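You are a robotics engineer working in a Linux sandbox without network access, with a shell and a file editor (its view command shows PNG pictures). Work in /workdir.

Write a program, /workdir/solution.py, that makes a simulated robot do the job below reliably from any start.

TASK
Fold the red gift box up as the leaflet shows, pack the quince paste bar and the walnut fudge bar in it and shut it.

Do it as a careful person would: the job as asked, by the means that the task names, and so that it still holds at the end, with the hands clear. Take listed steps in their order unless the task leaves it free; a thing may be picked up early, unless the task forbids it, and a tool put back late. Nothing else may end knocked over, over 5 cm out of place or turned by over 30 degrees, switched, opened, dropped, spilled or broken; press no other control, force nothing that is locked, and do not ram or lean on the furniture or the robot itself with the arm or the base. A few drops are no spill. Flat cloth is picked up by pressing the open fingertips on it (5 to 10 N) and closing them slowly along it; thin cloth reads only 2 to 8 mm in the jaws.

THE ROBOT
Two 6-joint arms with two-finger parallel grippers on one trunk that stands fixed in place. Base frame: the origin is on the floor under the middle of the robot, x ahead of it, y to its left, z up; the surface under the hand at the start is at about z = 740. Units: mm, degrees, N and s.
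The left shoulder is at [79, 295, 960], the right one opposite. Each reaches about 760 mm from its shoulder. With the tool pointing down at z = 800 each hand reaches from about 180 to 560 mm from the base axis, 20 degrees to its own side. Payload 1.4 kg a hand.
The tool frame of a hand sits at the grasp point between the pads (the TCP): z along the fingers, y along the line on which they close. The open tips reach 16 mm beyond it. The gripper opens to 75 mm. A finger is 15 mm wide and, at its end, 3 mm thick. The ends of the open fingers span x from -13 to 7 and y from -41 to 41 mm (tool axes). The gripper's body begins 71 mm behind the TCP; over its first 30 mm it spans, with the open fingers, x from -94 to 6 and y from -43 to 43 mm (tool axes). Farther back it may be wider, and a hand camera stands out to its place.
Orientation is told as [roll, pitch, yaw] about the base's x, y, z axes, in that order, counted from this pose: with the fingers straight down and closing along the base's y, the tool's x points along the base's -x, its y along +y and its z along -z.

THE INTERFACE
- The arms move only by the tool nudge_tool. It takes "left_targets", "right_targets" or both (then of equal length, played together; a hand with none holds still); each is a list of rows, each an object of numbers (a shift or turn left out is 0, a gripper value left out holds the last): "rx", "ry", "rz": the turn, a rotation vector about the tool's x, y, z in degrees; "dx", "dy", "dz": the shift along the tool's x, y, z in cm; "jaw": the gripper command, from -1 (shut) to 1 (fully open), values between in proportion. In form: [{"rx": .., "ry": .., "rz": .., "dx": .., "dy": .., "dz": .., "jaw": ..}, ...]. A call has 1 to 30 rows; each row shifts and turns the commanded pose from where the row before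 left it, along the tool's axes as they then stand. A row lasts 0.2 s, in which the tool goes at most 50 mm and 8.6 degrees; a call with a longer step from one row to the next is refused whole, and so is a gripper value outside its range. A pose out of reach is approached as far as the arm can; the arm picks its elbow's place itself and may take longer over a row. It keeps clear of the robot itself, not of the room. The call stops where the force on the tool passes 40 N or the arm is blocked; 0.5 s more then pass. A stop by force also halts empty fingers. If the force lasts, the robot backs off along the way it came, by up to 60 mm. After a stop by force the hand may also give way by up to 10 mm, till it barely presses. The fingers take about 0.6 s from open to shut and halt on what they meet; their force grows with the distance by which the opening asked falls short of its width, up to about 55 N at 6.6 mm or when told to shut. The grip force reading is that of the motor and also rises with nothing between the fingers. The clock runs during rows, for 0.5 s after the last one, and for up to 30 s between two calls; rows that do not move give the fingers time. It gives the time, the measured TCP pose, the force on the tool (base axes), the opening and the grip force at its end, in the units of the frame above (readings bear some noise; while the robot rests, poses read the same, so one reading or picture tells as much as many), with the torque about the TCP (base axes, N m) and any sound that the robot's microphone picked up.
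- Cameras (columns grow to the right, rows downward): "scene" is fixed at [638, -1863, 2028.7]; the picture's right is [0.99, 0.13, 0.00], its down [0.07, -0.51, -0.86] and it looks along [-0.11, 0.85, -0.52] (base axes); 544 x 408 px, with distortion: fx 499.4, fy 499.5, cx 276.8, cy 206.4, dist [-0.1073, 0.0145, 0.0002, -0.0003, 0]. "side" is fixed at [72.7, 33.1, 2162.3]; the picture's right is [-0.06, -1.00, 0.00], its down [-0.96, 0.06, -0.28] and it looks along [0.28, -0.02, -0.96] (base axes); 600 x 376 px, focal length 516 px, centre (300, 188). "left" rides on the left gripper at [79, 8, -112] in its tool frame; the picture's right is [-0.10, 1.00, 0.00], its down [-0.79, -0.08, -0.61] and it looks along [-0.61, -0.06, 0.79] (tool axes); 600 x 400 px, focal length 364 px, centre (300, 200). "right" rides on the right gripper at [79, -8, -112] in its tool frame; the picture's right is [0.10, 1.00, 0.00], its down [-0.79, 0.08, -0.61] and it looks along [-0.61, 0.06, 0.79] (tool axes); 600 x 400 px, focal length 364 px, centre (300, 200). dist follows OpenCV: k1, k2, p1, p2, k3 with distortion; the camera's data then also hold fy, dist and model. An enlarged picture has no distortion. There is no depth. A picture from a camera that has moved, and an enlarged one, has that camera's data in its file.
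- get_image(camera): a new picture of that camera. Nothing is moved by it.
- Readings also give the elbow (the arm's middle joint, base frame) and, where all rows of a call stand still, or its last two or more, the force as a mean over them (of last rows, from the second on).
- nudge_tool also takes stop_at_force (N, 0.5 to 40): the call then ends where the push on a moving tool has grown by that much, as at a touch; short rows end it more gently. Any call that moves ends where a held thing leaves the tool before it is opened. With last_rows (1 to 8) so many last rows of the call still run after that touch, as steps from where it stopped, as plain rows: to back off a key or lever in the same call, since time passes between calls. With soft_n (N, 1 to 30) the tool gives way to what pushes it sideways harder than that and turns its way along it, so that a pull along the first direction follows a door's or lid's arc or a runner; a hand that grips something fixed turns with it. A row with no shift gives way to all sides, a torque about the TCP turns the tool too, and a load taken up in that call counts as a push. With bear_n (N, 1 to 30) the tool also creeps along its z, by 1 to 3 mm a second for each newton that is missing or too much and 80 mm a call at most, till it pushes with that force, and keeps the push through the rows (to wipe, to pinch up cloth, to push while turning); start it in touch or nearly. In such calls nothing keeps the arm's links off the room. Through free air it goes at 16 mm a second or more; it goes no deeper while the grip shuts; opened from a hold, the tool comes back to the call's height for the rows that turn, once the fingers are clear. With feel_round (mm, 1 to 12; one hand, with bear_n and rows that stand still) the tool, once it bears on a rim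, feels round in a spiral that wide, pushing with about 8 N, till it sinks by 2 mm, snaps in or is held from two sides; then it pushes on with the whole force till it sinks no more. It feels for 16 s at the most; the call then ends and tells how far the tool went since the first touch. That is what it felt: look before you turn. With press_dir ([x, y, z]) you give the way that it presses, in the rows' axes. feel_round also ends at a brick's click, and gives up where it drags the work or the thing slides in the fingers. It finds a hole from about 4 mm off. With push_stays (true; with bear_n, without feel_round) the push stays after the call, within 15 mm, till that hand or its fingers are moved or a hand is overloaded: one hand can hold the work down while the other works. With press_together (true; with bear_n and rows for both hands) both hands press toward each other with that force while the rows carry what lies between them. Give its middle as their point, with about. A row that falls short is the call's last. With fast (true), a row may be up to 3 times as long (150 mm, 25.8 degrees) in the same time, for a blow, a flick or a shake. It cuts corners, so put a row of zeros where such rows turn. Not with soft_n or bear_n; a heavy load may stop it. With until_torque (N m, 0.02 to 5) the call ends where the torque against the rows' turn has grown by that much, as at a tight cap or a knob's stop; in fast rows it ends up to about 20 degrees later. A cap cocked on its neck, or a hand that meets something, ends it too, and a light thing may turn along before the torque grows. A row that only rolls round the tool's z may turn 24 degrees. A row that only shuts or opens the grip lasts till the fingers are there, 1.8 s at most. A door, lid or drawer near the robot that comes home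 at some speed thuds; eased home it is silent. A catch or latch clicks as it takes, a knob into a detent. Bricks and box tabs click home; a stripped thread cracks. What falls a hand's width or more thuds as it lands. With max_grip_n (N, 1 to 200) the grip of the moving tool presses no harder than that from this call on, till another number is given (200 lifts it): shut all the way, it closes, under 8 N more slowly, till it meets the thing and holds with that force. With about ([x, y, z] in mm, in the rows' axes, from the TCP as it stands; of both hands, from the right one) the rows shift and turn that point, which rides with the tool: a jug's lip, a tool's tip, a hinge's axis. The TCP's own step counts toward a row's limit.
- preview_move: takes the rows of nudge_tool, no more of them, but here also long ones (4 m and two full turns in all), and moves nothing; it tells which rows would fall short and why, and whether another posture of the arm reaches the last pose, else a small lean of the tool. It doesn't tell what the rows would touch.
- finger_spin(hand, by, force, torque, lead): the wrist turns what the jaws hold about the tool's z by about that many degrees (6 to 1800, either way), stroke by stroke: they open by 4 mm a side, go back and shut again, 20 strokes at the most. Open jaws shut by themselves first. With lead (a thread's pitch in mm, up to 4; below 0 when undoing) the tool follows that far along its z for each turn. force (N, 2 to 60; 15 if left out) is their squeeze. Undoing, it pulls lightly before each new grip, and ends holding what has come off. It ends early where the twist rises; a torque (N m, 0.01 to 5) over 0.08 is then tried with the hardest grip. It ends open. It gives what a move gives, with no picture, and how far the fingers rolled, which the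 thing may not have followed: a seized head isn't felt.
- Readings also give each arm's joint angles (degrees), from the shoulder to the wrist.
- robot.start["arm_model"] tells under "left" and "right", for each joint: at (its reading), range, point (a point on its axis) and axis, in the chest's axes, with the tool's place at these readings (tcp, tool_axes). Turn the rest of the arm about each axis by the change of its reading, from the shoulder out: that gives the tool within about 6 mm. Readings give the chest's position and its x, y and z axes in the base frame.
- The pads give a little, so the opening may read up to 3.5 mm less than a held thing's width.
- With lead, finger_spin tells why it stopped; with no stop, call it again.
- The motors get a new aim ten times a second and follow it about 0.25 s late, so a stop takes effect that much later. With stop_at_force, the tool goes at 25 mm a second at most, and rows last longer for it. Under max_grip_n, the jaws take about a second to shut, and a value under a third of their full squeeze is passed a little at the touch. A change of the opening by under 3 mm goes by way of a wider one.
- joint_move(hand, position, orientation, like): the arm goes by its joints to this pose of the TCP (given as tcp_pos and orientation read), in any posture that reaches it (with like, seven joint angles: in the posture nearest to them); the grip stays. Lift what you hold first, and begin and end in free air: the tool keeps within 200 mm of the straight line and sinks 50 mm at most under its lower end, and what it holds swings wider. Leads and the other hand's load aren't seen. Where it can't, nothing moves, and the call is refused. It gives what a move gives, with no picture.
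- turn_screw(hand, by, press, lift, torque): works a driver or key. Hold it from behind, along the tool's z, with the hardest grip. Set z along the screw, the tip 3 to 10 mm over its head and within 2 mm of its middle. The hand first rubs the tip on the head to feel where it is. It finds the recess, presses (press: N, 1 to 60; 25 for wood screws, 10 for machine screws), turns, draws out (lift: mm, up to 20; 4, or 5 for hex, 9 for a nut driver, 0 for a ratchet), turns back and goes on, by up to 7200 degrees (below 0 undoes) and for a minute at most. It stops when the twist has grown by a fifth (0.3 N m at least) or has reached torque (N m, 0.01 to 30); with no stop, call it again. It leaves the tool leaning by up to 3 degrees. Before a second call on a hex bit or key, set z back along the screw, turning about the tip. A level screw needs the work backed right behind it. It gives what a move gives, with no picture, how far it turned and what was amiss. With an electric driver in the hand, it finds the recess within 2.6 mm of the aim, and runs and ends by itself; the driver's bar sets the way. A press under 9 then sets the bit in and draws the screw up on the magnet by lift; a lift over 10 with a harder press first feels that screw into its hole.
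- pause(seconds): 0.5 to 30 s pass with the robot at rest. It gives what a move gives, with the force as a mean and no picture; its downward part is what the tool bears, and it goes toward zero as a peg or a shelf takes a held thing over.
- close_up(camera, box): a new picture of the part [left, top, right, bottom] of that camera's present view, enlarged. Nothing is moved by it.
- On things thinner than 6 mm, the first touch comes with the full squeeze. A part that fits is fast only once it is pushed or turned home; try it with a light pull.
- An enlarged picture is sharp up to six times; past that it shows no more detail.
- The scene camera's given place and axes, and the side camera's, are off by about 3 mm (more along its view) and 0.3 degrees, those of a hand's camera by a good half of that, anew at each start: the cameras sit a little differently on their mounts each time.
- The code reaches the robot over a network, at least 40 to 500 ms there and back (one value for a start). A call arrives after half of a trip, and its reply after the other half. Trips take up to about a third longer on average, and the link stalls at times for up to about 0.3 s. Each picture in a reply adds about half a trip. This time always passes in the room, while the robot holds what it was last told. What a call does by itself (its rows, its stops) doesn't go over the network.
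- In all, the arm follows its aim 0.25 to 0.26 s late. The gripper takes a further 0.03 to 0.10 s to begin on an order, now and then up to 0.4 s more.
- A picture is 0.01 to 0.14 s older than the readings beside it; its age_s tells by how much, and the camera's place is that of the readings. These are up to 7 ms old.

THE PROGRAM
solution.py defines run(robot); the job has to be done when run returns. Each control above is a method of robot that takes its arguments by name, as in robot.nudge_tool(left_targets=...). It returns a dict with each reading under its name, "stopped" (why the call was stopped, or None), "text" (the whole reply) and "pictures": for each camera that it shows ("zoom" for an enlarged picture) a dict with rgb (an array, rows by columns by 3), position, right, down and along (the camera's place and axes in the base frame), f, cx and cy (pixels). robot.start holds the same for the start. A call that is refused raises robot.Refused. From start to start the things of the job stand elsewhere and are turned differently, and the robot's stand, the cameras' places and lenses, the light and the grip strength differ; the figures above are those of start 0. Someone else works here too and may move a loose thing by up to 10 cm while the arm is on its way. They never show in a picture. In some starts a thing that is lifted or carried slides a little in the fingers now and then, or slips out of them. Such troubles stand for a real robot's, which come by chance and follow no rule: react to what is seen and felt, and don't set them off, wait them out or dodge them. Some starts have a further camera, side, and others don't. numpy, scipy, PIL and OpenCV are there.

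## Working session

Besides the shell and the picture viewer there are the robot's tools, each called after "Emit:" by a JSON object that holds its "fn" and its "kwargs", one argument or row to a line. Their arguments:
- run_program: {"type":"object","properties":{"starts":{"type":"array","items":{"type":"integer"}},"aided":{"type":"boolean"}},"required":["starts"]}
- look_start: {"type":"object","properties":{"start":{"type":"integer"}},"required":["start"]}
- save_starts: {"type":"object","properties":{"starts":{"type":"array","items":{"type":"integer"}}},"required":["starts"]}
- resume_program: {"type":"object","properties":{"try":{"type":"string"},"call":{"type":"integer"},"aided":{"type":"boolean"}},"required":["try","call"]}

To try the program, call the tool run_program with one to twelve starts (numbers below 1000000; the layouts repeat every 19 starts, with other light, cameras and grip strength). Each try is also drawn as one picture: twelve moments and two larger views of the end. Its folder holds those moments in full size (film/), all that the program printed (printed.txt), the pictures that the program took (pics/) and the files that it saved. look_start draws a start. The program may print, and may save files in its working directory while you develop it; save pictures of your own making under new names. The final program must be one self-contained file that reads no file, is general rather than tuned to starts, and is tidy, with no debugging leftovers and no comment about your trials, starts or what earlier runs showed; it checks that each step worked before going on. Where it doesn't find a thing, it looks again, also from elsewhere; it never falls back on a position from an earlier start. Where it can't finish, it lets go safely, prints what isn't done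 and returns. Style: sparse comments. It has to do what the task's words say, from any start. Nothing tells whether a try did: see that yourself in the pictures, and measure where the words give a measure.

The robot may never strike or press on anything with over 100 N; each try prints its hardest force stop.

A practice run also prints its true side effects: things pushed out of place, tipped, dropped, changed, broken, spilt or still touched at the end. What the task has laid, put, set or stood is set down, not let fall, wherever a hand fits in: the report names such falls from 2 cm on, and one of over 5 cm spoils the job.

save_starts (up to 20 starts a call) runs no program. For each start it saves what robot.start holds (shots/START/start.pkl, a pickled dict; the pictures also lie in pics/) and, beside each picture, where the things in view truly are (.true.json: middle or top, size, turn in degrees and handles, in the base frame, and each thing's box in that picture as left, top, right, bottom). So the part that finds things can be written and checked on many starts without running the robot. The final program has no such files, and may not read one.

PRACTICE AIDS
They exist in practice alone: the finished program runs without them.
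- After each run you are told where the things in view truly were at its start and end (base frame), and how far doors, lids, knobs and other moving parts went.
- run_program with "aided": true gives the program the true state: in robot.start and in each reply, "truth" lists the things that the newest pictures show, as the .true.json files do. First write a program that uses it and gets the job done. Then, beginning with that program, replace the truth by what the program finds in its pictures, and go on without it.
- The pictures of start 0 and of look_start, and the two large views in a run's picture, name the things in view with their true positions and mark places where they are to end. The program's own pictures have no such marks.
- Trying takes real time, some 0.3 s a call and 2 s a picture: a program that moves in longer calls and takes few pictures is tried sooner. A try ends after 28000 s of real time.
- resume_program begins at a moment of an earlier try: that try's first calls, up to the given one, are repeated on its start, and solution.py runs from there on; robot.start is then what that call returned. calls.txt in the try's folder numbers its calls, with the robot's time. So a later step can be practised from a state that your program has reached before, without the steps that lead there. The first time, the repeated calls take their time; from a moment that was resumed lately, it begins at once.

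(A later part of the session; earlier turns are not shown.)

Emit:
{"fn": "run_program", "kwargs": {
  "starts": [25,26,27,37,21,14],
  "aided": true
}}

```text
start 25: the program ran to its end; ended at 603 s after 271 calls; force stops 1, the hardest at 40 N; side effects: sweets quince on the floor; sweets quince was dropped, not set down; quince paste bar was let fall 84 cm into its place; picture: runs/083_start25/film.png
truly, at the start (base frame, mm): red gift box middle [448.0, 165.0, 741.0], turned -122.0 degrees; quince paste bar middle [643.0, 390.0, 749.0], turned -72.0 degrees; red gift box inside top [451.0, 163.0, 743.0], turned -122.0 degrees; walnut fudge bar middle [502.0, -162.0, 749.0], turned 150.0 degrees; red gift box front wall middle [374.0, 210.0, 741.0], turned to 0.0 degrees (shut 90.0, open 0.0); red gift box left front ear middle [432.0, 302.0, 741.0], turned to -0.0 degrees (shut 90.0, open 0.0); red gift box right front ear middle [318.0, 117.0, 741.0], turned to -0.0 degrees (shut 90.0, open 0.0); red gift box left outer wall middle [511.0, 268.0, 741.0], turned to -0.0 degrees (shut 90.0, open 0.0); red gift box right outer wall middle [384.0, 62.0, 741.0], turned to -0.0 degrees (shut 90.0, open 0.0); red gift box left wall top middle [530.0, 299.0, 741.0], turned to 0.0 degrees (shut 90.0, open 0.0); red gift box right wall top middle [365.0, 31.0, 741.0], turned to 0.0 degrees (shut 90.0, open 0.0); red gift box left inner wall middle [548.0, 329.0, 741.0], turned to 0.0 degrees (shut 90.0, open 0.0); red gift box back wall middle [521.0, 120.0, 741.0], turned to -0.0 degrees (shut 90.0, open 0.0); red gift box right inner wall middle [347.0, 1.0, 741.0], turned to 0.0 degrees (shut 90.0, open 0.0); red gift box left back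 ear middle [577.0, 213.0, 741.0], turned to 0.0 degrees (shut 90.0, open 0.0); red gift box right back ear middle [463.0, 28.0, 741.0], turned to 0.0 degrees (shut 90.0, open 0.0)
truly, at the end (base frame, mm): 
truly, parts that move: red gift box front wall turns from 90 (shut) to 0 (open) degrees: 0 at the start, 0 to 147.4 on the way, 86.3 at the end; red gift box left front ear turns from 90 (shut) to 0 (open) degrees: -0 at the start, -29.2 to 156.9 on the way, 89.5 at the end; red gift box right front ear turns from 90 (shut) to 0 (open) degrees: -0 at the start, -29.2 to 155.4 on the way, 89.4 at the end; red gift box left outer wall turns from 90 (shut) to 0 (open) degrees: -0 at the start, -0 to 90.4 on the way, 89.6 at the end; red gift box right outer wall turns from 90 (shut) to 0 (open) degrees: -0 at the start, -0.1 to 89.9 on the way, 89.6 at the end; red gift box left wall top turns from 90 (shut) to 0 (open) degrees: 0 at the start, 0 to 96.9 on the way, 81.5 at the end; red gift box right wall top turns from 90 (shut) to 0 (open) degrees: 0 at the start, 0 to 95.2 on the way, 83.4 at the end; red gift box left inner wall turns from 90 (shut) to 0 (open) degrees: 0 at the start, 0 to 109.8 on the way, 97.8 at the end
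uince paste bar [414.0, 16.0, 749.0] -84.0
over bar l 227 tip (-108 154 35) err (2 2 -3) F (-5 -1 1) w74.8 | front=86 fearL=90 outerL=90 topL=82 innerL=98 back=85 bearL=89 bearR=89 wingL=1.3 lid=1.4 tuck=-0.9 box 382,-170,741 -44 0
gripped l 229 tip (-107 153 9) err (1 3 1) F (-2 0 5) w52.0 | front=86 fearL=90 outerL=90 topL=82 innerL=98 back=85 bearL=89 bearR=89 wingL=1.3 lid=1.4 tuck=-0.9 box 382,-170,741 -44 0
Starting over: left hand out of reach, approached as far as the arm can: row 5 (row 5: the arm would meet the other arm; short by 11.0 mm and 2.0 degrees)
== lean right 4 [ 327. -211. 1075.]
== lean right 4 [ 327. -211. 1075.]
see 240 front=86 fearL=90 fearR=89 outerL=90 topL=82 topR=83 innerL=98 innerR=96 wingL=1.3 lid=1.4 tuck=-0.7 box 376,-231,741 -29 0
bar quince paste bar [330.0, -51.0, 749.0] -54.0
bar quince paste bar [330.0, -51.0, 749.0] -54.0
over bar l 246 tip (-143 180 38) err (0 1 -6) F (-5 1 0) w74.9 | front=86 fearL=90 outerL=90 topL=82 topR=83 innerL=98 back=85 bearL=89 bearR=89 wingL=1.5 lid=1.4 tuck=-0.7 box 391,-273,741 -23 0
gripped l 248 tip (-142 179 14) err (-1 2 -4) F (0 -1 5) w51.5 | front=86 fearL=90 outerL=90 topL=82 topR=83 innerL=98 back=85 bearL=89 bearR=89 wingL=1.5 lid=1.4 tuck=-0.7 box 391,-273,741 -23 0
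== lean left 2 [ 274. -191.  855.]
== lean left 6 [ 295. -199.  855.]
== lean left 10 [ 315. -206.  855.]
== lean left 12 [ 336. -214.  855.]
Starting over: the left hand cannot reach [ 356. -222.  855.] miss 1 q [60. 73. 15. 64. 95. 30.] low 172
== lean left 2 [ 242. -177.  906.]
== lean left 2 [ 238. -175.  923.]
== lean left 4 [ 238. -175.  940.]
== lean right 2 [ 294. -359. 1046.]
== lean right 6 [ 291. -365. 1062.]
== lean right 12 [ 288. -370. 1079.]
== lean right 2 [ 294. -359. 1046.]
== lean right 6 [ 291. -365. 1062.]
== lean right 12 [ 288. -370. 1079.]
== lean right 2 [ 284. -414. 1029.]
see 257 front=86 fearL=90 outerL=90 topL=82 innerL=98 back=85 bearL=89 bearR=89 wingL=1.5 lid=1.4 tuck=-0.7 box 377,-299,741 -5 0
bar quince paste bar [257.0, -183.0, 858.0] -27.0
bar quince paste bar [257.0, -183.0, 858.0] -27.0
Starting over: right hand out of reach, approached as far as the arm can: row 4 (row 4: the arm would meet the robot's body; short by 8.0 mm and 2.0 degrees)
== lean right 6 [ 277. -479. 1029.]
see 271 front=86 fearL=90 outerL=90 topL=82 innerL=98 back=85 bearL=89 bearR=89 wingL=1.5 lid=1.4 tuck=-0.7 box 377,-299,741 -5 0
== NOT DONE the quince paste bar is not packed
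real time 1088.2 calls 271

start 26: the program ran to its end; ended at 791 s after 327 calls; force stops 0; side effects: quince paste bar was let fall 3 cm into its place; picture: runs/083_start26/film.png
truly, at the start (base frame, mm): red gift box middle [501.0, 67.0, 741.0], turned 128.0 degrees; quince paste bar middle [561.0, 396.0, 749.0], turned -19.0 degrees; red gift box inside top [498.0, 65.0, 743.0], turned 128.0 degrees; walnut fudge bar middle [568.0, -261.0, 749.0], turned 50.0 degrees; red gift box right inner wall middle [383.0, 219.0, 741.0], turned to 0.0 degrees (shut 90.0, open 0.0); red gift box tuck flap middle [302.0, -88.0, 741.0], turned to -0.0 degrees (shut 90.0, open 0.0); red gift box left lid wing middle [428.0, -118.0, 741.0], turned to 0.0 degrees (shut 90.0, open 0.0); red gift box right wall top middle [404.0, 191.0, 741.0], turned to 0.0 degrees (shut 90.0, open 0.0)
truly, at the end (base frame, mm): red gift box middle [446.0, 3.0, 741.0], turned -100.0 degrees; quince paste bar middle [465.0, -20.0, 752.0], turned -101.0 degrees; red gift box inside top [450.0, 3.0, 743.0], turned -100.0 degrees; walnut fudge bar middle [460.0, 12.0, 771.0], turned 79.0 degrees; red gift box tuck flap middle [383.0, 15.0, 871.0], turned to 6.2 degrees (shut 90.0, open 0.0); red gift box right lid wing middle [428.0, -72.0, 812.0], turned to 89.2 degrees (shut 90.0, open 0.0); red gift box right wall top middle [431.0, -80.0, 807.0], turned to 82.1 degrees (shut 90.0, open 0.0); red gift box left lid wing middle [455.0, 80.0, 812.0], turned to 89.0 degrees (shut 90.0, open 0.0); red gift box left wall top middle [461.0, 87.0, 807.0], turned to 80.6 degrees (shut 90.0, open 0.0); red gift box right front ear middle [398.0, -74.0, 774.0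], turned to 89.5 degrees (shut 90.0, open 0.0); red gift box right outer wall middle [430.0, -84.0, 774.0], turned to 89.6 degrees (shut 90.0, open 0.0); red gift box right inner wall middle [431.0, -77.0, 775.0], turned to 97.2 degrees (shut 90.0, open 0.0); red gift box right back ear middle [460.0, -86.0, 772.0], turned to 89.5 degrees (shut 90.0, open 0.0); red gift box left front ear middle [429.0, 93.0, 774.0], turned to 89.5 degrees (shut 90.0, open 0.0); red gift box lid middle [453.0, 2.0, 833.0], turned to 58.7 degrees (shut 90.0, open 0.0); red gift box left outer wall middle [462.0, 91.0, 774.0], turned to 89.6 degrees (shut 90.0, open 0.0)
truly, parts that move: red gift box right inner wall turns from 90 (shut) to 0 (open) degrees: 0 at the start, 0 to 110.6 on the way, 97.2 at the end; red gift box tuck flap turns from 90 (shut) to 0 (open) degrees: -0 at the start, -29.5 to 97.9 on the way, 6.2 at the end; red gift box left lid wing turns from 90 (shut) to 0 (open) degrees: 0 at the start, 0 to 154.2 on the way, 89 at the end; red gift box right wall top turns from 90 (shut) to 0 (open) degrees: 0 at the start, 0 to 96.6 on the way, 82.1 at the end; red gift box right outer wall turns from 90 (shut) to 0 (open) degrees: -0 at the start, -7 to 90.4 on the way, 89.6 at the end; red gift box right front ear turns from 90 (shut) to 0 (open) degrees: -0 at the start, -26.7 to 158.7 on the way, 89.5 at the end; red gift box right back ear turns from 90 (shut) to 0 (open) degrees: 0 at the start, -27.9 to 151.2 on the way, 89.5 at the end; red gift box right lid wing turns from 90 (shut) to 0 (open) degrees: -0 at the start, -0 to 155.9 on the way, 89.2 at the end
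1.5 | tuck=6 wingL=89 topR=82 wingR=89 front=85 back=89 lid=59 fearL=90 bearL=90 outerL=90 topL=80 innerL=99 box 457,0,741 -100 0
in l 310 tip (-6 -14 93) err (-2 3 2) F (-1 0 5) w36.5 | tuck=-9 wingL=89 topR=82 fearR=90 wingR=89 front=85 back=89 lid=91 fearL=90 outerL=90 topL=80 innerL=99 box 457,0,741 -100 0
open l 311 tip (-11 -20 67) err (4 8 15) F (-1 0 6) w74.9 | tuck=13 wingL=89 topR=82 fearR=90 wingR=89 front=85 lid=88 fearL=90 bearL=90 outerL=90 topL=80 innerL=99 box 451,3,741 -100 0
close l 312 tip (-10 -22 64) err (4 7 3) F (-7 -5 20) w75.1 | tuck=15 wingL=89 topR=82 fearR=90 wingR=89 front=85 lid=88 fearL=90 bearL=90 outerL=90 topL=80 innerL=99 box 451,3,741 -100 0
held l 313 tip (-10 -21 64) err (3 7 3) F (-6 -4 20) w75.0 | tuck=15 wingL=89 topR=82 fearR=90 wingR=89 front=85 lid=88 fearL=90 bearL=90 outerL=90 topL=81 innerL=99 box 451,2,741 -100 0
off l 314 tip (-7 -16 135) err (-1 1 2) F (1 1 -2) w75.1 | innerR=97 tuck=9 wingL=89 topR=82 fearR=90 wingR=89 front=85 lid=65 fearL=90 outerL=90 topL=81 innerL=99 box 451,2,741 -100 0
see 317 innerR=97 tuck=6 wingL=89 topR=82 outerR=90 fearR=90 bearR=90 wingR=89 lid=59 fearL=90 outerL=90 topL=81 box 451,2,741 -100 0
astride l 319 tip (-13 61 142) err (5 10 20) F (0 2 1) w51.1 | tuck=6 wingL=89 topR=82 wingR=89 front=85 back=90 lid=59 fearL=90 bearL=90 outerL=90 topL=81 innerL=99 box 451,2,741 -100 0
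in l 320 tip (-7 -14 93) err (-1 2 2) F (-2 -2 6) w36.8 | tuck=-7 wingL=89 topR=82 wingR=89 front=85 back=90 lid=90 fearL=90 bearL=90 outerL=90 topL=81 innerL=99 box 451,2,741 -100 0
open l 321 tip (-11 -22 67) err (4 8 15) F (0 1 4) w74.3 | tuck=12 wingL=89 topR=82 fearR=90 wingR=89 front=85 lid=88 fearL=90 bearL=90 outerL=90 topL=81 innerL=99 box 446,4,741 -100 0
close l 322 tip (-11 -23 64) err (4 7 3) F (-7 -4 21) w74.2 | tuck=14 wingL=89 topR=82 fearR=90 wingR=89 front=85 lid=87 fearL=90 bearL=90 outerL=90 topL=81 innerL=99 box 446,4,741 -100 0
held l 323 tip (-11 -23 64) err (3 7 3) F (-6 -4 19) w74.3 | tuck=14 wingL=89 topR=82 fearR=90 wingR=89 front=85 lid=87 fearL=90 bearL=90 outerL=90 topL=81 innerL=99 box 446,4,741 -100 0
off l 324 tip (-7 -18 136) err (-1 2 2) F (0 2 -1) w74.4 | innerR=97 tuck=8 wingL=89 topR=82 fearR=90 wingR=89 front=85 lid=64 fearL=90 outerL=90 topL=81 innerL=99 box 446,3,741 -100 0
see 327 innerR=97 tuck=6 wingL=89 topR=82 outerR=90 fearR=90 bearR=90 wingR=89 lid=59 fearL=90 outerL=90 topL=81 box 446,3,741 -100 0
== NOT DONE the lid is not shut
real time 1498.6 calls 327

start 27: the program ran to its end; ended at 760 s after 294 calls; force stops 0; side effects: none; picture: runs/083_start27/film.png
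truly, at the start (base frame, mm): red gift box middle [459.0, -5.0, 741.0], turned 138.0 degrees; quince paste bar middle [347.0, 443.0, 749.0], turned 88.0 degrees; red gift box inside top [456.0, -8.0, 743.0], turned 138.0 degrees; walnut fudge bar middle [284.0, -345.0, 749.0], turned 162.0 degrees; red gift box right lid wing middle [270.0, -67.0, 741.0], turned to 0.0 degrees (shut 90.0, open 0.0); red gift box right back ear middle [321.0, 3.0, 741.0], turned to 0.0 degrees (shut 90.0, open 0.0); red gift box lid middle [345.0, -134.0, 741.0], turned to -0.0 degrees (shut 90.0, open 0.0); red gift box tuck flap middle [291.0, -194.0, 741.0], turned to -0.0 degrees (shut 90.0, open 0.0); red gift box back wall middle [401.0, -70.0, 741.0], turned to -0.0 degrees (shut 90.0, open 0.0); red gift box right outer wall middle [368.0, 75.0, 741.0], turned to -0.0 degrees (shut 90.0, open 0.0); red gift box right wall top middle [341.0, 99.0, 741.0], turned to 0.0 degrees (shut 90.0, open 0.0); red gift box left lid wing middle [421.0, -201.0, 741.0], turned to 0.0 degrees (shut 90.0, open 0.0); red gift box right inner wall middle [315.0, 122.0, 741.0], turned to 0.0 degrees (shut 90.0, open 0.0); red gift box left back ear middle [484.0, -141.0, 741.0], turned to 0.0 degrees (shut 90.0, open 0.0); red gift box right front ear middle [434.0, 131.0, 741.0], turned to -0.0 degrees (shut 90.0, open 0.0); red gift box left outer wall middle [550.0, -85.0, 741.0], turned to -0.0 degrees (shut 90.0, open 0.0)
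truly, at the end (base frame, mm): red gift box middle [452.0, 1.0, 741.0], turned -88.0 degrees; quince paste bar middle [451.0, -4.0, 752.0], turned -87.0 degrees; red gift box inside top [456.0, 1.0, 743.0], turned -88.0 degrees; walnut fudge bar middle [441.0, -2.0, 771.0], turned -88.0 degrees; red gift box right wall top middle [455.0, -84.0, 807.0], turned to 80.8 degrees (shut 90.0, open 0.0); red gift box left wall top middle [448.0, 86.0, 807.0], turned to 84.5 degrees (shut 90.0, open 0.0); red gift box right front ear middle [422.0, -86.0, 775.0], turned to 89.5 degrees (shut 90.0, open 0.0); red gift box right lid wing middle [456.0, -76.0, 780.0], turned to 90.7 degrees (shut 90.0, open 0.0); red gift box right outer wall middle [455.0, -88.0, 774.0], turned to 89.6 degrees (shut 90.0, open 0.0); red gift box right inner wall middle [455.0, -80.0, 776.0], turned to 98.5 degrees (shut 90.0, open 0.0); red gift box left front ear middle [415.0, 85.0, 775.0], turned to 89.4 degrees (shut 90.0, open 0.0); red gift box left outer wall middle [448.0, 89.0, 774.0], turned to 89.6 degrees (shut 90.0, open 0.0); red gift box left lid wing middle [450.0, 78.0, 780.0], turned to 90.3 degrees (shut 90.0, open 0.0); red gift box left inner wall middle [448.0, 82.0, 775.0], turned to 94.8 degrees (shut 90.0, open 0.0); red gift box right back ear middle [485.0, -83.0, 772.0], turned to 89.5 degrees (shut 90.0, open 0.0); red gift box left back ear middle [477.0, 87.0, 772.0], turned to 89.5 degrees (shut 90.0, open 0.0)
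truly, parts that move: red gift box right lid wing turns from 90 (shut) to 0 (open) degrees: 0 at the start, 0 to 154.7 on the way, 90.7 at the end; red gift box right back ear turns from 90 (shut) to 0 (open) degrees: 0 at the start, -27.9 to 151.8 on the way, 89.5 at the end; red gift box lid turns from 90 (shut) to 0 (open) degrees: -0 at the start, -15.4 to 91.5 on the way, 91.4 at the end; red gift box tuck flap turns from 90 (shut) to 0 (open) degrees: -0 at the start, -1.3 to 103.3 on the way, 88.1 at the end; red gift box back wall turns from 90 (shut) to 0 (open) degrees: -0 at the start, -0.3 to 147.1 on the way, 85.3 at the end; red gift box right outer wall turns from 90 (shut) to 0 (open) degrees: -0 at the start, -0 to 90.2 on the way, 89.6 at the end; red gift box right wall top turns from 90 (shut) to 0 (open) degrees: 0 at the start, -0.7 to 96.6 on the way, 80.8 at the end; red gift box left lid wing turns from 90 (shut) to 0 (open) degrees: 0 at the start, 0 to 154 on the way, 90.3 at the end
w24.9 | wingR=91 bearR=89 lid=-1.7 tuck=1.4 back=85 outerR=90 topR=81 wingL=90 innerR=99 fearR=89 front=85 topL=85 box 450,1,741 -88 0
see 273 wingR=91 tuck=1.4 outerR=90 topR=81 wingL=90 innerR=99 bearL=89 fearR=89 outerL=90 fearL=89 topL=85 innerL=94 box 450,1,741 -88 0
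MARK wingR 273 t 700.6 real 1309
tuck gripped l 275 tip (-25 65 189) err (-2 0 -2) F (-2 -6 0) w1.9 | wingR=91 bearR=89 tuck=12 back=85 topR=81 wingL=90 bearL=89 outerL=90 fearL=89 topL=85 innerL=94 box 453,0,741 -88 0
lid held l 276 tip (-26 65 187) err (-1 -1 0) F (-2 -6 7) w1.9 | wingR=91 bearR=89 tuck=10 back=85 topR=81 wingL=90 bearL=89 outerL=90 fearL=89 topL=85 innerL=94 box 454,0,741 -88 0
tuck l 277 tip (-26 68 164) err (0 4 1) F (-2 -3 4) w1.9 | wingR=91 lid=-4 tuck=102 back=85 topR=81 wingL=90 bearL=89 outerL=90 front=85 fearL=89 topL=85 innerL=94 box 454,1,745 -88 4
lid free l 281 tip (-73 -2 215) err (0 0 -4) F (2 2 -1) w24.8 | wingR=91 lid=-1.1 tuck=59 back=85 topR=81 wingL=90 bearL=89 outerL=90 front=85 fearL=89 topL=85 innerL=94 box 451,1,741 -87 0
see 284 wingR=91 bearR=89 tuck=59 outerR=90 topR=81 wingL=90 innerR=99 fearR=89 outerL=90 fearL=89 topL=85 innerL=94 box 451,1,741 -87 0
MARK tuck 284 t 726.4 real 1362
astride l 286 tip (-5 76 166) err (-3 -5 -3) F (-1 2 7) w51.8 | wingR=91 bearR=89 lid=15 tuck=90 back=85 topR=81 wingL=90 innerR=99 bearL=89 outerL=90 topL=85 innerL=94 box 451,1,741 -87 0
in l 287 tip (-5 -22 85) err (-3 10 10) F (1 2 2) w35.3 | wingR=91 lid=75 tuck=103 topR=81 wingL=90 innerR=98 fearR=90 outerL=90 front=85 fearL=90 topL=85 innerL=95 box 452,1,741 -87 0
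open l 288 tip (-10 -22 78) err (3 1 5) F (-1 2 4) w75.1 | wingR=91 lid=79 tuck=97 topR=81 wingL=90 innerR=98 fearR=90 outerL=90 front=85 fearL=90 topL=85 innerL=95 box 452,2,741 -88 0
close l 289 tip (-11 -25 60) err (3 4 8) F (-5 -2 16) w74.8 | wingR=91 lid=91 tuck=88 topR=81 wingL=90 innerR=98 fearR=90 outerL=90 front=85 fearL=90 topL=85 innerL=95 box 451,1,741 -88 0
held l 290 tip (-11 -26 60) err (3 4 8) F (-5 -1 13) w74.8 | wingR=91 lid=92 tuck=88 topR=81 wingL=90 innerR=98 fearR=90 outerL=90 front=85 fearL=89 topL=84 innerL=95 box 452,1,741 -87 0
off l 291 tip (-8 -22 137) err (0 0 0) F (1 0 -2) w75.0 | wingR=91 lid=91 tuck=88 topR=81 wingL=90 innerR=98 fearR=90 outerL=90 front=85 fearL=89 topL=84 innerL=95 box 452,1,741 -88 0
see 294 wingR=91 bearR=90 outerR=90 topR=81 wingL=90 innerR=98 bearL=90 fearR=90 outerL=90 fearL=89 topL=84 innerL=95 box 452,1,741 -88 0
real time 1421.5 calls 294

start 37: the program ran to its end; ended at 42 s after 20 calls; force stops 0; side effects: none; picture: runs/083_start37/film.png
truly, at the start (base frame, mm): red gift box middle [345.0, 61.0, 741.0], turned -65.0 degrees; quince paste bar middle [288.0, 321.0, 749.0], turned -3.0 degrees; red gift box inside top [349.0, 62.0, 743.0], turned -65.0 degrees; walnut fudge bar middle [330.0, -336.0, 749.0], turned 119.0 degrees; red gift box left back ear middle [377.0, 195.0, 741.0], turned to 0.0 degrees (shut 90.0, open 0.0); red gift box right front ear middle [314.0, -74.0, 741.0], turned to -0.0 degrees (shut 90.0, open 0.0); red gift box left outer wall middle [294.0, 170.0, 741.0], turned to -0.0 degrees (shut 90.0, open 0.0); red gift box left wall top middle [279.0, 203.0, 741.0], turned to 0.0 degrees (shut 90.0, open 0.0); red gift box front wall middle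 [267.0, 24.0, 741.0], turned to 0.0 degrees (shut 90.0, open 0.0); red gift box left inner wall middle [264.0, 235.0, 741.0], turned to 0.0 degrees (shut 90.0, open 0.0); red gift box left lid wing middle [458.0, 224.0, 741.0], turned to 0.0 degrees (shut 90.0, open 0.0); red gift box back wall middle [424.0, 97.0, 741.0], turned to -0.0 degrees (shut 90.0, open 0.0); red gift box right outer wall middle [396.0, -49.0, 741.0], turned to -0.0 degrees (shut 90.0, open 0.0); red gift box left front ear middle [222.0, 123.0, 741.0], turned to -0.0 degrees (shut 90.0, open 0.0); red gift box right wall top middle [412.0, -82.0, 741.0], turned to 0.0 degrees (shut 90.0, open 0.0); red gift box lid middle [501.0, 133.0, 741.0], turned to -0.0 degrees (shut 90.0, open 0.0)
truly, at the end (base frame, mm): red gift box middle [345.0, 61.0, 741.0], turned -65.0 degrees; quince paste bar middle [288.0, 321.0, 749.0], turned -3.0 degrees; red gift box inside top [349.0, 62.0, 743.0], turned -65.0 degrees; walnut fudge bar middle [330.0, -336.0, 749.0], turned 119.0 degrees; red gift box front wall middle [267.0, 24.0, 741.0], turned to 0.0 degrees (shut 90.0, open 0.0); red gift box left front ear middle [222.0, 123.0, 741.0], turned to -0.0 degrees (shut 90.0, open 0.0); red gift box left inner wall middle [264.0, 235.0, 741.0], turned to 0.0 degrees (shut 90.0, open 0.0); red gift box right front ear middle [314.0, -74.0, 741.0], turned to -0.0 degrees (shut 90.0, open 0.0); red gift box left wall top middle [279.0, 203.0, 741.0], turned to 0.0 degrees (shut 90.0, open 0.0); red gift box left back ear middle [377.0, 195.0, 741.0], turned to 0.0 degrees (shut 90.0, open 0.0); red gift box left outer wall middle [294.0, 170.0, 741.0], turned to -0.0 degrees (shut 90.0, open 0.0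); red gift box left lid wing middle [458.0, 224.0, 741.0], turned to 0.0 degrees (shut 90.0, open 0.0); red gift box right outer wall middle [396.0, -49.0, 741.0], turned to -0.0 degrees (shut 90.0, open 0.0); red gift box back wall middle [424.0, 97.0, 741.0], turned to -0.0 degrees (shut 90.0, open 0.0); red gift box right wall top middle [412.0, -82.0, 741.0], turned to 0.0 degrees (shut 90.0, open 0.0); red gift box lid middle [501.0, 133.0, 741.0], turned to -0.0 degrees (shut 90.0, open 0.0)
truly, parts that move: red gift box left back ear turns from 90 (shut) to 0 (open) degrees: 0 at the start, 0 to 0 on the way, 0 at the end; red gift box right front ear turns from 90 (shut) to 0 (open) degrees: -0 at the start, -0 to -0 on the way, -0 at the end; red gift box left outer wall turns from 90 (shut) to 0 (open) degrees: -0 at the start, -0 to -0 on the way, -0 at the end; red gift box left wall top turns from 90 (shut) to 0 (open) degrees: 0 at the start, 0 to 0 on the way, 0 at the end; red gift box front wall turns from 90 (shut) to 0 (open) degrees: 0 at the start, 0 to 0 on the way, 0 at the end; red gift box left inner wall turns from 90 (shut) to 0 (open) degrees: 0 at the start, 0 to 0 on the way, 0 at the end; red gift box left lid wing turns from 90 (shut) to 0 (open) degrees: 0 at the start, 0 to 0 on the way, 0 at the end; red gift box back wall turns from 90 (shut) to 0 (open) degrees: -0 at the start, -0 to -0 on the way, -0 at the end
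== no pose left [15, 103, 0]
== NOT DONE right hand out of reach, approached as far as the arm can: row 2 (row 2: the arm would meet the robot's body; short by 14.0 mm and 7.0 degrees)
real time 76.1 calls 20

start 21: the program ran to its end; ended at 660 s after 306 calls; force stops 0; side effects: quince paste bar was let fall 3 cm into its place; picture: runs/083_start21/film.png
truly, at the start (base frame, mm): red gift box middle [497.0, 45.0, 741.0], turned -157.0 degrees; quince paste bar middle [515.0, 239.0, 749.0], turned -14.0 degrees; red gift box inside top [499.0, 41.0, 743.0], turned -157.0 degrees; walnut fudge bar middle [487.0, -376.0, 749.0], turned 42.0 degrees; red gift box right inner wall middle [320.0, -30.0, 741.0], turned to 0.0 degrees (shut 90.0, open 0.0); red gift box right wall top middle [353.0, -16.0, 741.0], turned to 0.0 degrees (shut 90.0, open 0.0); red gift box right back ear middle [430.0, -76.0, 741.0], turned to 0.0 degrees (shut 90.0, open 0.0); red gift box right outer wall middle [386.0, -2.0, 741.0], turned to -0.0 degrees (shut 90.0, open 0.0); red gift box right lid wing middle [471.0, -153.0, 741.0], turned to 0.0 degrees (shut 90.0, open 0.0); red gift box right front ear middle [364.0, 81.0, 741.0], turned to -0.0 degrees (shut 90.0, open 0.0); red gift box back wall middle [531.0, -35.0, 741.0], turned to -0.0 degrees (shut 90.0, open 0.0); red gift box lid middle [564.0, -113.0, 741.0], turned to -0.0 degrees (shut 90.0, open 0.0); red gift box tuck flap middle [595.0, -188.0, 741.0], turned to -0.0 degrees (shut 90.0, open 0.0); red gift box front wall middle [464.0, 124.0, 741.0], turned to 0.0 degrees (shut 90.0, open 0.0); red gift box left back ear middle [631.0, 8.0, 741.0], turned to 0.0 degrees (shut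 90.0, open 0.0); red gift box left lid wing middle [657.0, -74.0, 741.0], turned to 0.0 degrees (shut 90.0, open 0.0)
truly, at the end (base frame, mm): red gift box middle [341.0, -282.0, 794.0], turned -111.0 degrees; quince paste bar middle [353.0, -302.0, 770.0], turned -111.0 degrees; red gift box inside top [343.0, -282.0, 790.0], turned -111.0 degrees; walnut fudge bar middle [482.0, -392.0, 749.0], turned 41.0 degrees; red gift box right front ear middle [333.0, -370.0, 832.0], turned to 89.5 degrees (shut 90.0, open 0.0); red gift box right outer wall middle [339.0, -376.0, 801.0], turned to 89.6 degrees (shut 90.0, open 0.0); red gift box right wall top middle [370.0, -384.0, 809.0], turned to 80.9 degrees (shut 90.0, open 0.0); red gift box right inner wall middle [343.0, -369.0, 802.0], turned to 98.4 degrees (shut 90.0, open 0.0); red gift box front wall middle [358.0, -288.0, 856.0], turned to 86.6 degrees (shut 90.0, open 0.0); red gift box left front ear middle [393.0, -210.0, 832.0], turned to 89.5 degrees (shut 90.0, open 0.0); red gift box right back ear middle [348.0, -375.0, 770.0], turned to 89.5 degrees (shut 90.0, open 0.0); red gift box left outer wall middle [402.0, -210.0, 801.0], turned to 89.6 degrees (shut 90.0, open 0.0); red gift box right lid wing middle [426.0, -421.0, 761.0], turned to 1.4 degrees (shut 90.0, open 0.0); red gift box left inner wall middle [401.0, -217.0, 802.0], turned to 97.4 degrees (shut 90.0, open 0.0); red gift box left wall top middle [431.0, -224.0, 809.0], turned to 81.9 degrees (shut 90.0, open 0.0); red gift box left back ear middle [408.0, -216.0, 770.0], turned to 89.5 degrees (shut 90.0, open 0.0)
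truly, parts that move: red gift box right inner wall turns from 90 (shut) to 0 (open) degrees: 0 at the start, -0.1 to 106.8 on the way, 98.4 at the end; red gift box right wall top turns from 90 (shut) to 0 (open) degrees: 0 at the start, 0 to 98.1 on the way, 80.9 at the end; red gift box right back ear turns from 90 (shut) to 0 (open) degrees: 0 at the start, -28.6 to 147.4 on the way, 89.5 at the end; red gift box right outer wall turns from 90 (shut) to 0 (open) degrees: -0 at the start, -0 to 90.4 on the way, 89.6 at the end; red gift box right lid wing turns from 90 (shut) to 0 (open) degrees: 0 at the start, 0 to 1.8 on the way, 1.4 at the end; red gift box right front ear turns from 90 (shut) to 0 (open) degrees: -0 at the start, -29.5 to 153.6 on the way, 89.5 at the end; red gift box back wall turns from 90 (shut) to 0 (open) degrees: -0 at the start, -0.3 to 147.3 on the way, 86.3 at the end; red gift box lid turns from 90 (shut) to 0 (open) degrees: -0 at the start, -12.7 to 10.6 on the way, -1.1 at the end
dge bar is not in the fingers
== lean left 2 [ 341.  221. 1095.]
== lean left 2 [ 341.  221. 1095.]
== lean right 8 [ 228. -442. 1029.]
see 261 innerR=98 topR=81 bearR=90 outerR=90 wingR=1.2 fearR=90 back=86 front=87 fearL=90 outerL=90 topL=82 innerL=97 box 346,-251,794 -116 78
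bar walnut fudge bar [488.0, -376.0, 749.0] 43.0
over bar r 265 tip (59 177 26) err (-2 1 6) F (1 -2 0) w75.1 | innerR=98 topR=81 bearR=90 outerR=90 wingR=1.8 fearR=90 back=86 lid=-4 tuck=-4 front=87 wingL=1.0 topL=82 box 345,-256,795 -112 77
gripped r 267 tip (56 173 20) err (3 -2 -10) F (1 -3 14) w0.0 | innerR=98 topR=81 bearR=90 outerR=90 wingR=1.4 fearR=90 back=86 lid=-6 front=87 wingL=1.0 topL=82 box 350,-260,806 -111 80
Starting over: the walnut fudge bar is not in the fingers
== lean right 6 [ 262. -461. 1029.]
see 276 innerR=98 topR=81 bearR=90 outerR=90 wingR=1.4 fearR=90 front=87 bearL=90 fearL=90 outerL=90 topL=82 innerL=97 box 345,-259,794 -114 77
bar walnut fudge bar [490.0, -377.0, 749.0] 43.0
over bar r 280 tip (60 170 24) err (-2 4 8) F (1 -2 0) w75.0 | innerR=98 topR=81 bearR=90 outerR=90 wingR=1.4 fearR=90 back=86 lid=-4 tuck=-4 front=87 wingL=0.9 topL=82 box 346,-263,797 -110 78
gripped r 282 tip (55 166 20) err (2 -4 -10) F (1 -2 14) w0.0 | innerR=98 topR=81 bearR=90 outerR=90 wingR=1.3 fearR=90 back=86 lid=-6 front=87 wingL=0.9 topL=82 box 353,-272,806 -108 80
Starting over: the walnut fudge bar is not in the fingers
== lean left 2 [ 251.  -37. 1095.]
== lean left 2 [ 251.  -37. 1095.]
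== lean right 6 [ 261. -469. 1029.]
see 291 innerR=98 topR=81 bearR=90 outerR=90 wingR=1.3 fearR=90 front=87 bearL=90 fearL=90 outerL=90 topL=82 innerL=97 box 346,-269,794 -112 77
bar walnut fudge bar [489.0, -384.0, 749.0] 42.0
over bar r 295 tip (61 167 24) err (-1 3 8) F (0 -2 -1) w74.4 | innerR=98 topR=81 bearR=90 outerR=90 wingR=1.4 fearR=90 back=86 lid=-4 tuck=-2.9 front=87 wingL=0.8 topL=82 box 344,-277,797 -107 78
gripped r 297 tip (53 162 20) err (3 -2 -10) F (0 -3 15) w0.0 | innerR=98 topR=81 bearR=90 outerR=90 wingR=1.4 fearR=90 back=86 lid=-6 front=87 wingL=0.8 topL=82 box 351,-286,806 -106 80
Starting over: the walnut fudge bar is not in the fingers
== lean left 2 [ 250.  -45. 1095.]
== lean left 2 [ 250.  -45. 1095.]
== lean right 6 [ 263. -478. 1029.]
see 306 innerR=98 topR=81 bearR=90 outerR=90 wingR=1.4 fearR=90 front=87 bearL=90 fearL=90 outerL=90 topL=82 innerL=97 box 341,-282,794 -111 76
== NOT DONE the walnut fudge bar is not packed
real time 1176.9 calls 306

start 14: the program ran to its end; ended at 740 s after 303 calls; force stops 0; side effects: none; picture: runs/083_start14/film.png
truly, at the start (base frame, mm): red gift box middle [474.0, 206.0, 741.0], turned -67.0 degrees; quince paste bar middle [515.0, 434.0, 749.0], turned -116.0 degrees; red gift box inside top [477.0, 208.0, 743.0], turned -67.0 degrees; walnut fudge bar middle [407.0, -271.0, 749.0], turned 98.0 degrees; red gift box right front ear middle [439.0, 73.0, 741.0], turned to -0.0 degrees (shut 90.0, open 0.0); red gift box front wall middle [395.0, 172.0, 741.0], turned to 0.0 degrees (shut 90.0, open 0.0); red gift box right wall top middle [536.0, 62.0, 741.0], turned to 0.0 degrees (shut 90.0, open 0.0); red gift box right inner wall middle [550.0, 30.0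, 741.0], turned to 0.0 degrees (shut 90.0, open 0.0); red gift box right outer wall middle [522.0, 95.0, 741.0], turned to -0.0 degrees (shut 90.0, open 0.0); red gift box left inner wall middle [397.0, 383.0, 741.0], turned to 0.0 degrees (shut 90.0, open 0.0); red gift box left wall top middle [411.0, 350.0, 741.0], turned to 0.0 degrees (shut 90.0, open 0.0); red gift box left front ear middle [352.0, 272.0, 741.0], turned to -0.0 degrees (shut 90.0, open 0.0); red gift box left outer wall middle [425.0, 317.0, 741.0], turned to -0.0 degrees (shut 90.0, open 0.0); red gift box right back ear middle [595.0, 140.0, 741.0], turned to 0.0 degrees (shut 90.0, open 0.0)
truly, at the end (base frame, mm): red gift box middle [433.0, 0.0, 741.0], turned -90.0 degrees; quince paste bar middle [432.0, -3.0, 752.0], turned 91.0 degrees; walnut fudge bar middle [434.0, 11.0, 771.0], turned -90.0 degrees; red gift box right wall top middle [433.0, -85.0, 807.0], turned to 82.1 degrees (shut 90.0, open 0.0); red gift box left wall top middle [433.0, 85.0, 807.0], turned to 81.5 degrees (shut 90.0, open 0.0); red gift box right front ear middle [400.0, -85.0, 774.0], turned to 89.5 degrees (shut 90.0, open 0.0); red gift box right lid wing middle [434.0, -77.0, 780.0], turned to 89.1 degrees (shut 90.0, open 0.0); red gift box right outer wall middle [433.0, -89.0, 774.0], turned to 89.6 degrees (shut 90.0, open 0.0); red gift box left front ear middle [401.0, 85.0, 774.0], turned to 89.5 degrees (shut 90.0, open 0.0); red gift box right inner wall middle [433.0, -81.0, 775.0], turned to 97.2 degrees (shut 90.0, open 0.0); red gift box left lid wing middle [435.0, 77.0, 780.0], turned to 90.6 degrees (shut 90.0, open 0.0); red gift box left outer wall middle [433.0, 88.0, 774.0],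 turned to 89.6 degrees (shut 90.0, open 0.0); red gift box left inner wall middle [433.0, 81.0, 776.0], turned to 97.8 degrees (shut 90.0, open 0.0); red gift box right back ear middle [462.0, -85.0, 772.0], turned to 89.5 degrees (shut 90.0, open 0.0); red gift box left back ear middle [463.0, 85.0, 772.0], turned to 89.5 degrees (shut 90.0, open 0.0); red gift box lid middle [433.0, 0.0, 804.0], turned to 91.4 degrees (shut 90.0, open 0.0)
truly, parts that move: red gift box right front ear turns from 90 (shut) to 0 (open) degrees: -0 at the start, -22.7 to 163.4 on the way, 89.5 at the end; red gift box front wall turns from 90 (shut) to 0 (open) degrees: 0 at the start, 0 to 144.7 on the way, 85.7 at the end; red gift box right wall top turns from 90 (shut) to 0 (open) degrees: 0 at the start, 0 to 95.5 on the way, 82.1 at the end; red gift box right inner wall turns from 90 (shut) to 0 (open) degrees: 0 at the start, 0 to 111.3 on the way, 97.2 at the end; red gift box right outer wall turns from 90 (shut) to 0 (open) degrees: -0 at the start, -0 to 90.4 on the way, 89.6 at the end; red gift box left inner wall turns from 90 (shut) to 0 (open) degrees: 0 at the start, -0.1 to 111 on the way, 97.8 at the end; red gift box left wall top turns from 90 (shut) to 0 (open) degrees: 0 at the start, -0.2 to 95.1 on the way, 81.5 at the end; red gift box left front ear turns from 90 (shut) to 0 (open) degrees: -0 at the start, -22.7 to 160.6 on the way, 89.5 at the end
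opR=82 innerR=97 outerR=90 topL=81 bearR=89 back=86 wingL=91 lid=-2.9 wingR=89 tuck=1.4 box 435,-1,741 -91 0
see 282 fearR=89 topR=82 innerR=97 outerR=90 innerL=98 topL=81 fearL=90 outerL=90 bearR=89 wingL=91 wingR=89 tuck=1.4 box 435,-1,741 -91 0
MARK wingR 282 t 683.8 real 1182
tuck gripped l 284 tip (-22 64 190) err (-3 1 -2) F (-2 -4 0) w2.2 | topR=82 innerL=98 topL=81 fearL=90 outerL=90 bearR=89 bearL=89 back=86 wingL=91 lid=0.8 wingR=89 tuck=11 box 437,-1,741 -91 0
lid held l 285 tip (-23 69 187) err (-2 -2 0) F (-3 -6 8) w2.2 | topR=82 innerL=98 topL=81 fearL=90 outerL=90 bearR=89 bearL=89 back=86 wingL=91 lid=-1.3 wingR=89 tuck=11 box 437,-1,742 -91 0
tuck l 286 tip (-24 70 166) err (-1 5 -1) F (-1 -3 5) w2.2 | front=86 topR=82 innerL=98 topL=81 fearL=90 outerL=90 bearL=89 back=86 wingL=91 lid=-5 wingR=89 tuck=102 box 436,-1,744 -91 3
lid free l 290 tip (-70 -5 211) err (-3 4 -1) F (1 2 0) w25.2 | front=86 topR=82 innerL=98 topL=81 fearL=90 outerL=90 bearL=89 back=86 wingL=91 lid=-1.8 wingR=89 tuck=59 box 435,-1,741 -90 0
see 293 fearR=89 topR=82 innerR=97 outerR=90 innerL=98 topL=81 fearL=90 outerL=90 bearR=89 wingL=91 wingR=89 tuck=59 box 435,-1,741 -90 0
MARK tuck 293 t 708.0 real 1231
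astride l 295 tip (-3 73 168) err (-5 -2 -6) F (0 1 4) w52.1 | topR=82 innerR=97 innerL=98 topL=81 outerL=90 bearR=89 bearL=89 back=86 wingL=91 lid=11 wingR=89 tuck=92 box 435,-1,741 -90 0
in l 296 tip (-3 -19 87) err (-5 8 8) F (1 2 2) w37.5 | fearR=90 front=86 topR=82 innerL=98 topL=82 fearL=90 outerL=90 back=91 wingL=91 lid=72 wingR=89 tuck=110 box 435,-1,741 -90 0
open l 297 tip (-4 -18 77) err (-3 -1 6) F (-1 2 3) w74.9 | fearR=90 front=86 topR=82 innerR=97 innerL=98 topL=82 fearL=90 outerL=90 wingL=91 lid=80 wingR=89 tuck=97 box 435,0,741 -90 0
close l 298 tip (-4 -20 62) err (-3 1 6) F (-7 -2 16) w74.8 | fearR=90 front=86 topR=82 innerR=97 innerL=98 topL=82 fearL=90 outerL=90 wingL=91 lid=91 wingR=89 tuck=88 box 433,0,741 -90 0
held l 299 tip (-5 -20 62) err (-3 0 6) F (-5 -2 15) w74.9 | fearR=90 front=86 topR=82 innerR=97 innerL=98 topL=82 fearL=90 outerL=90 wingL=91 lid=92 wingR=89 tuck=88 box 434,-1,741 -90 0
off l 300 tip (-7 -24 136) err (0 5 2) F (-1 -1 -2) w74.9 | fearR=90 front=86 topR=82 innerR=97 innerL=98 topL=82 fearL=90 outerL=90 wingL=91 lid=91 wingR=89 tuck=88 box 433,0,741 -90 0
see 303 fearR=90 topR=82 innerR=97 outerR=90 innerL=98 topL=82 fearL=90 outerL=90 bearR=90 bearL=90 wingL=91 wingR=89 box 433,0,741 -90 0
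real time 1283.4 calls 303
```

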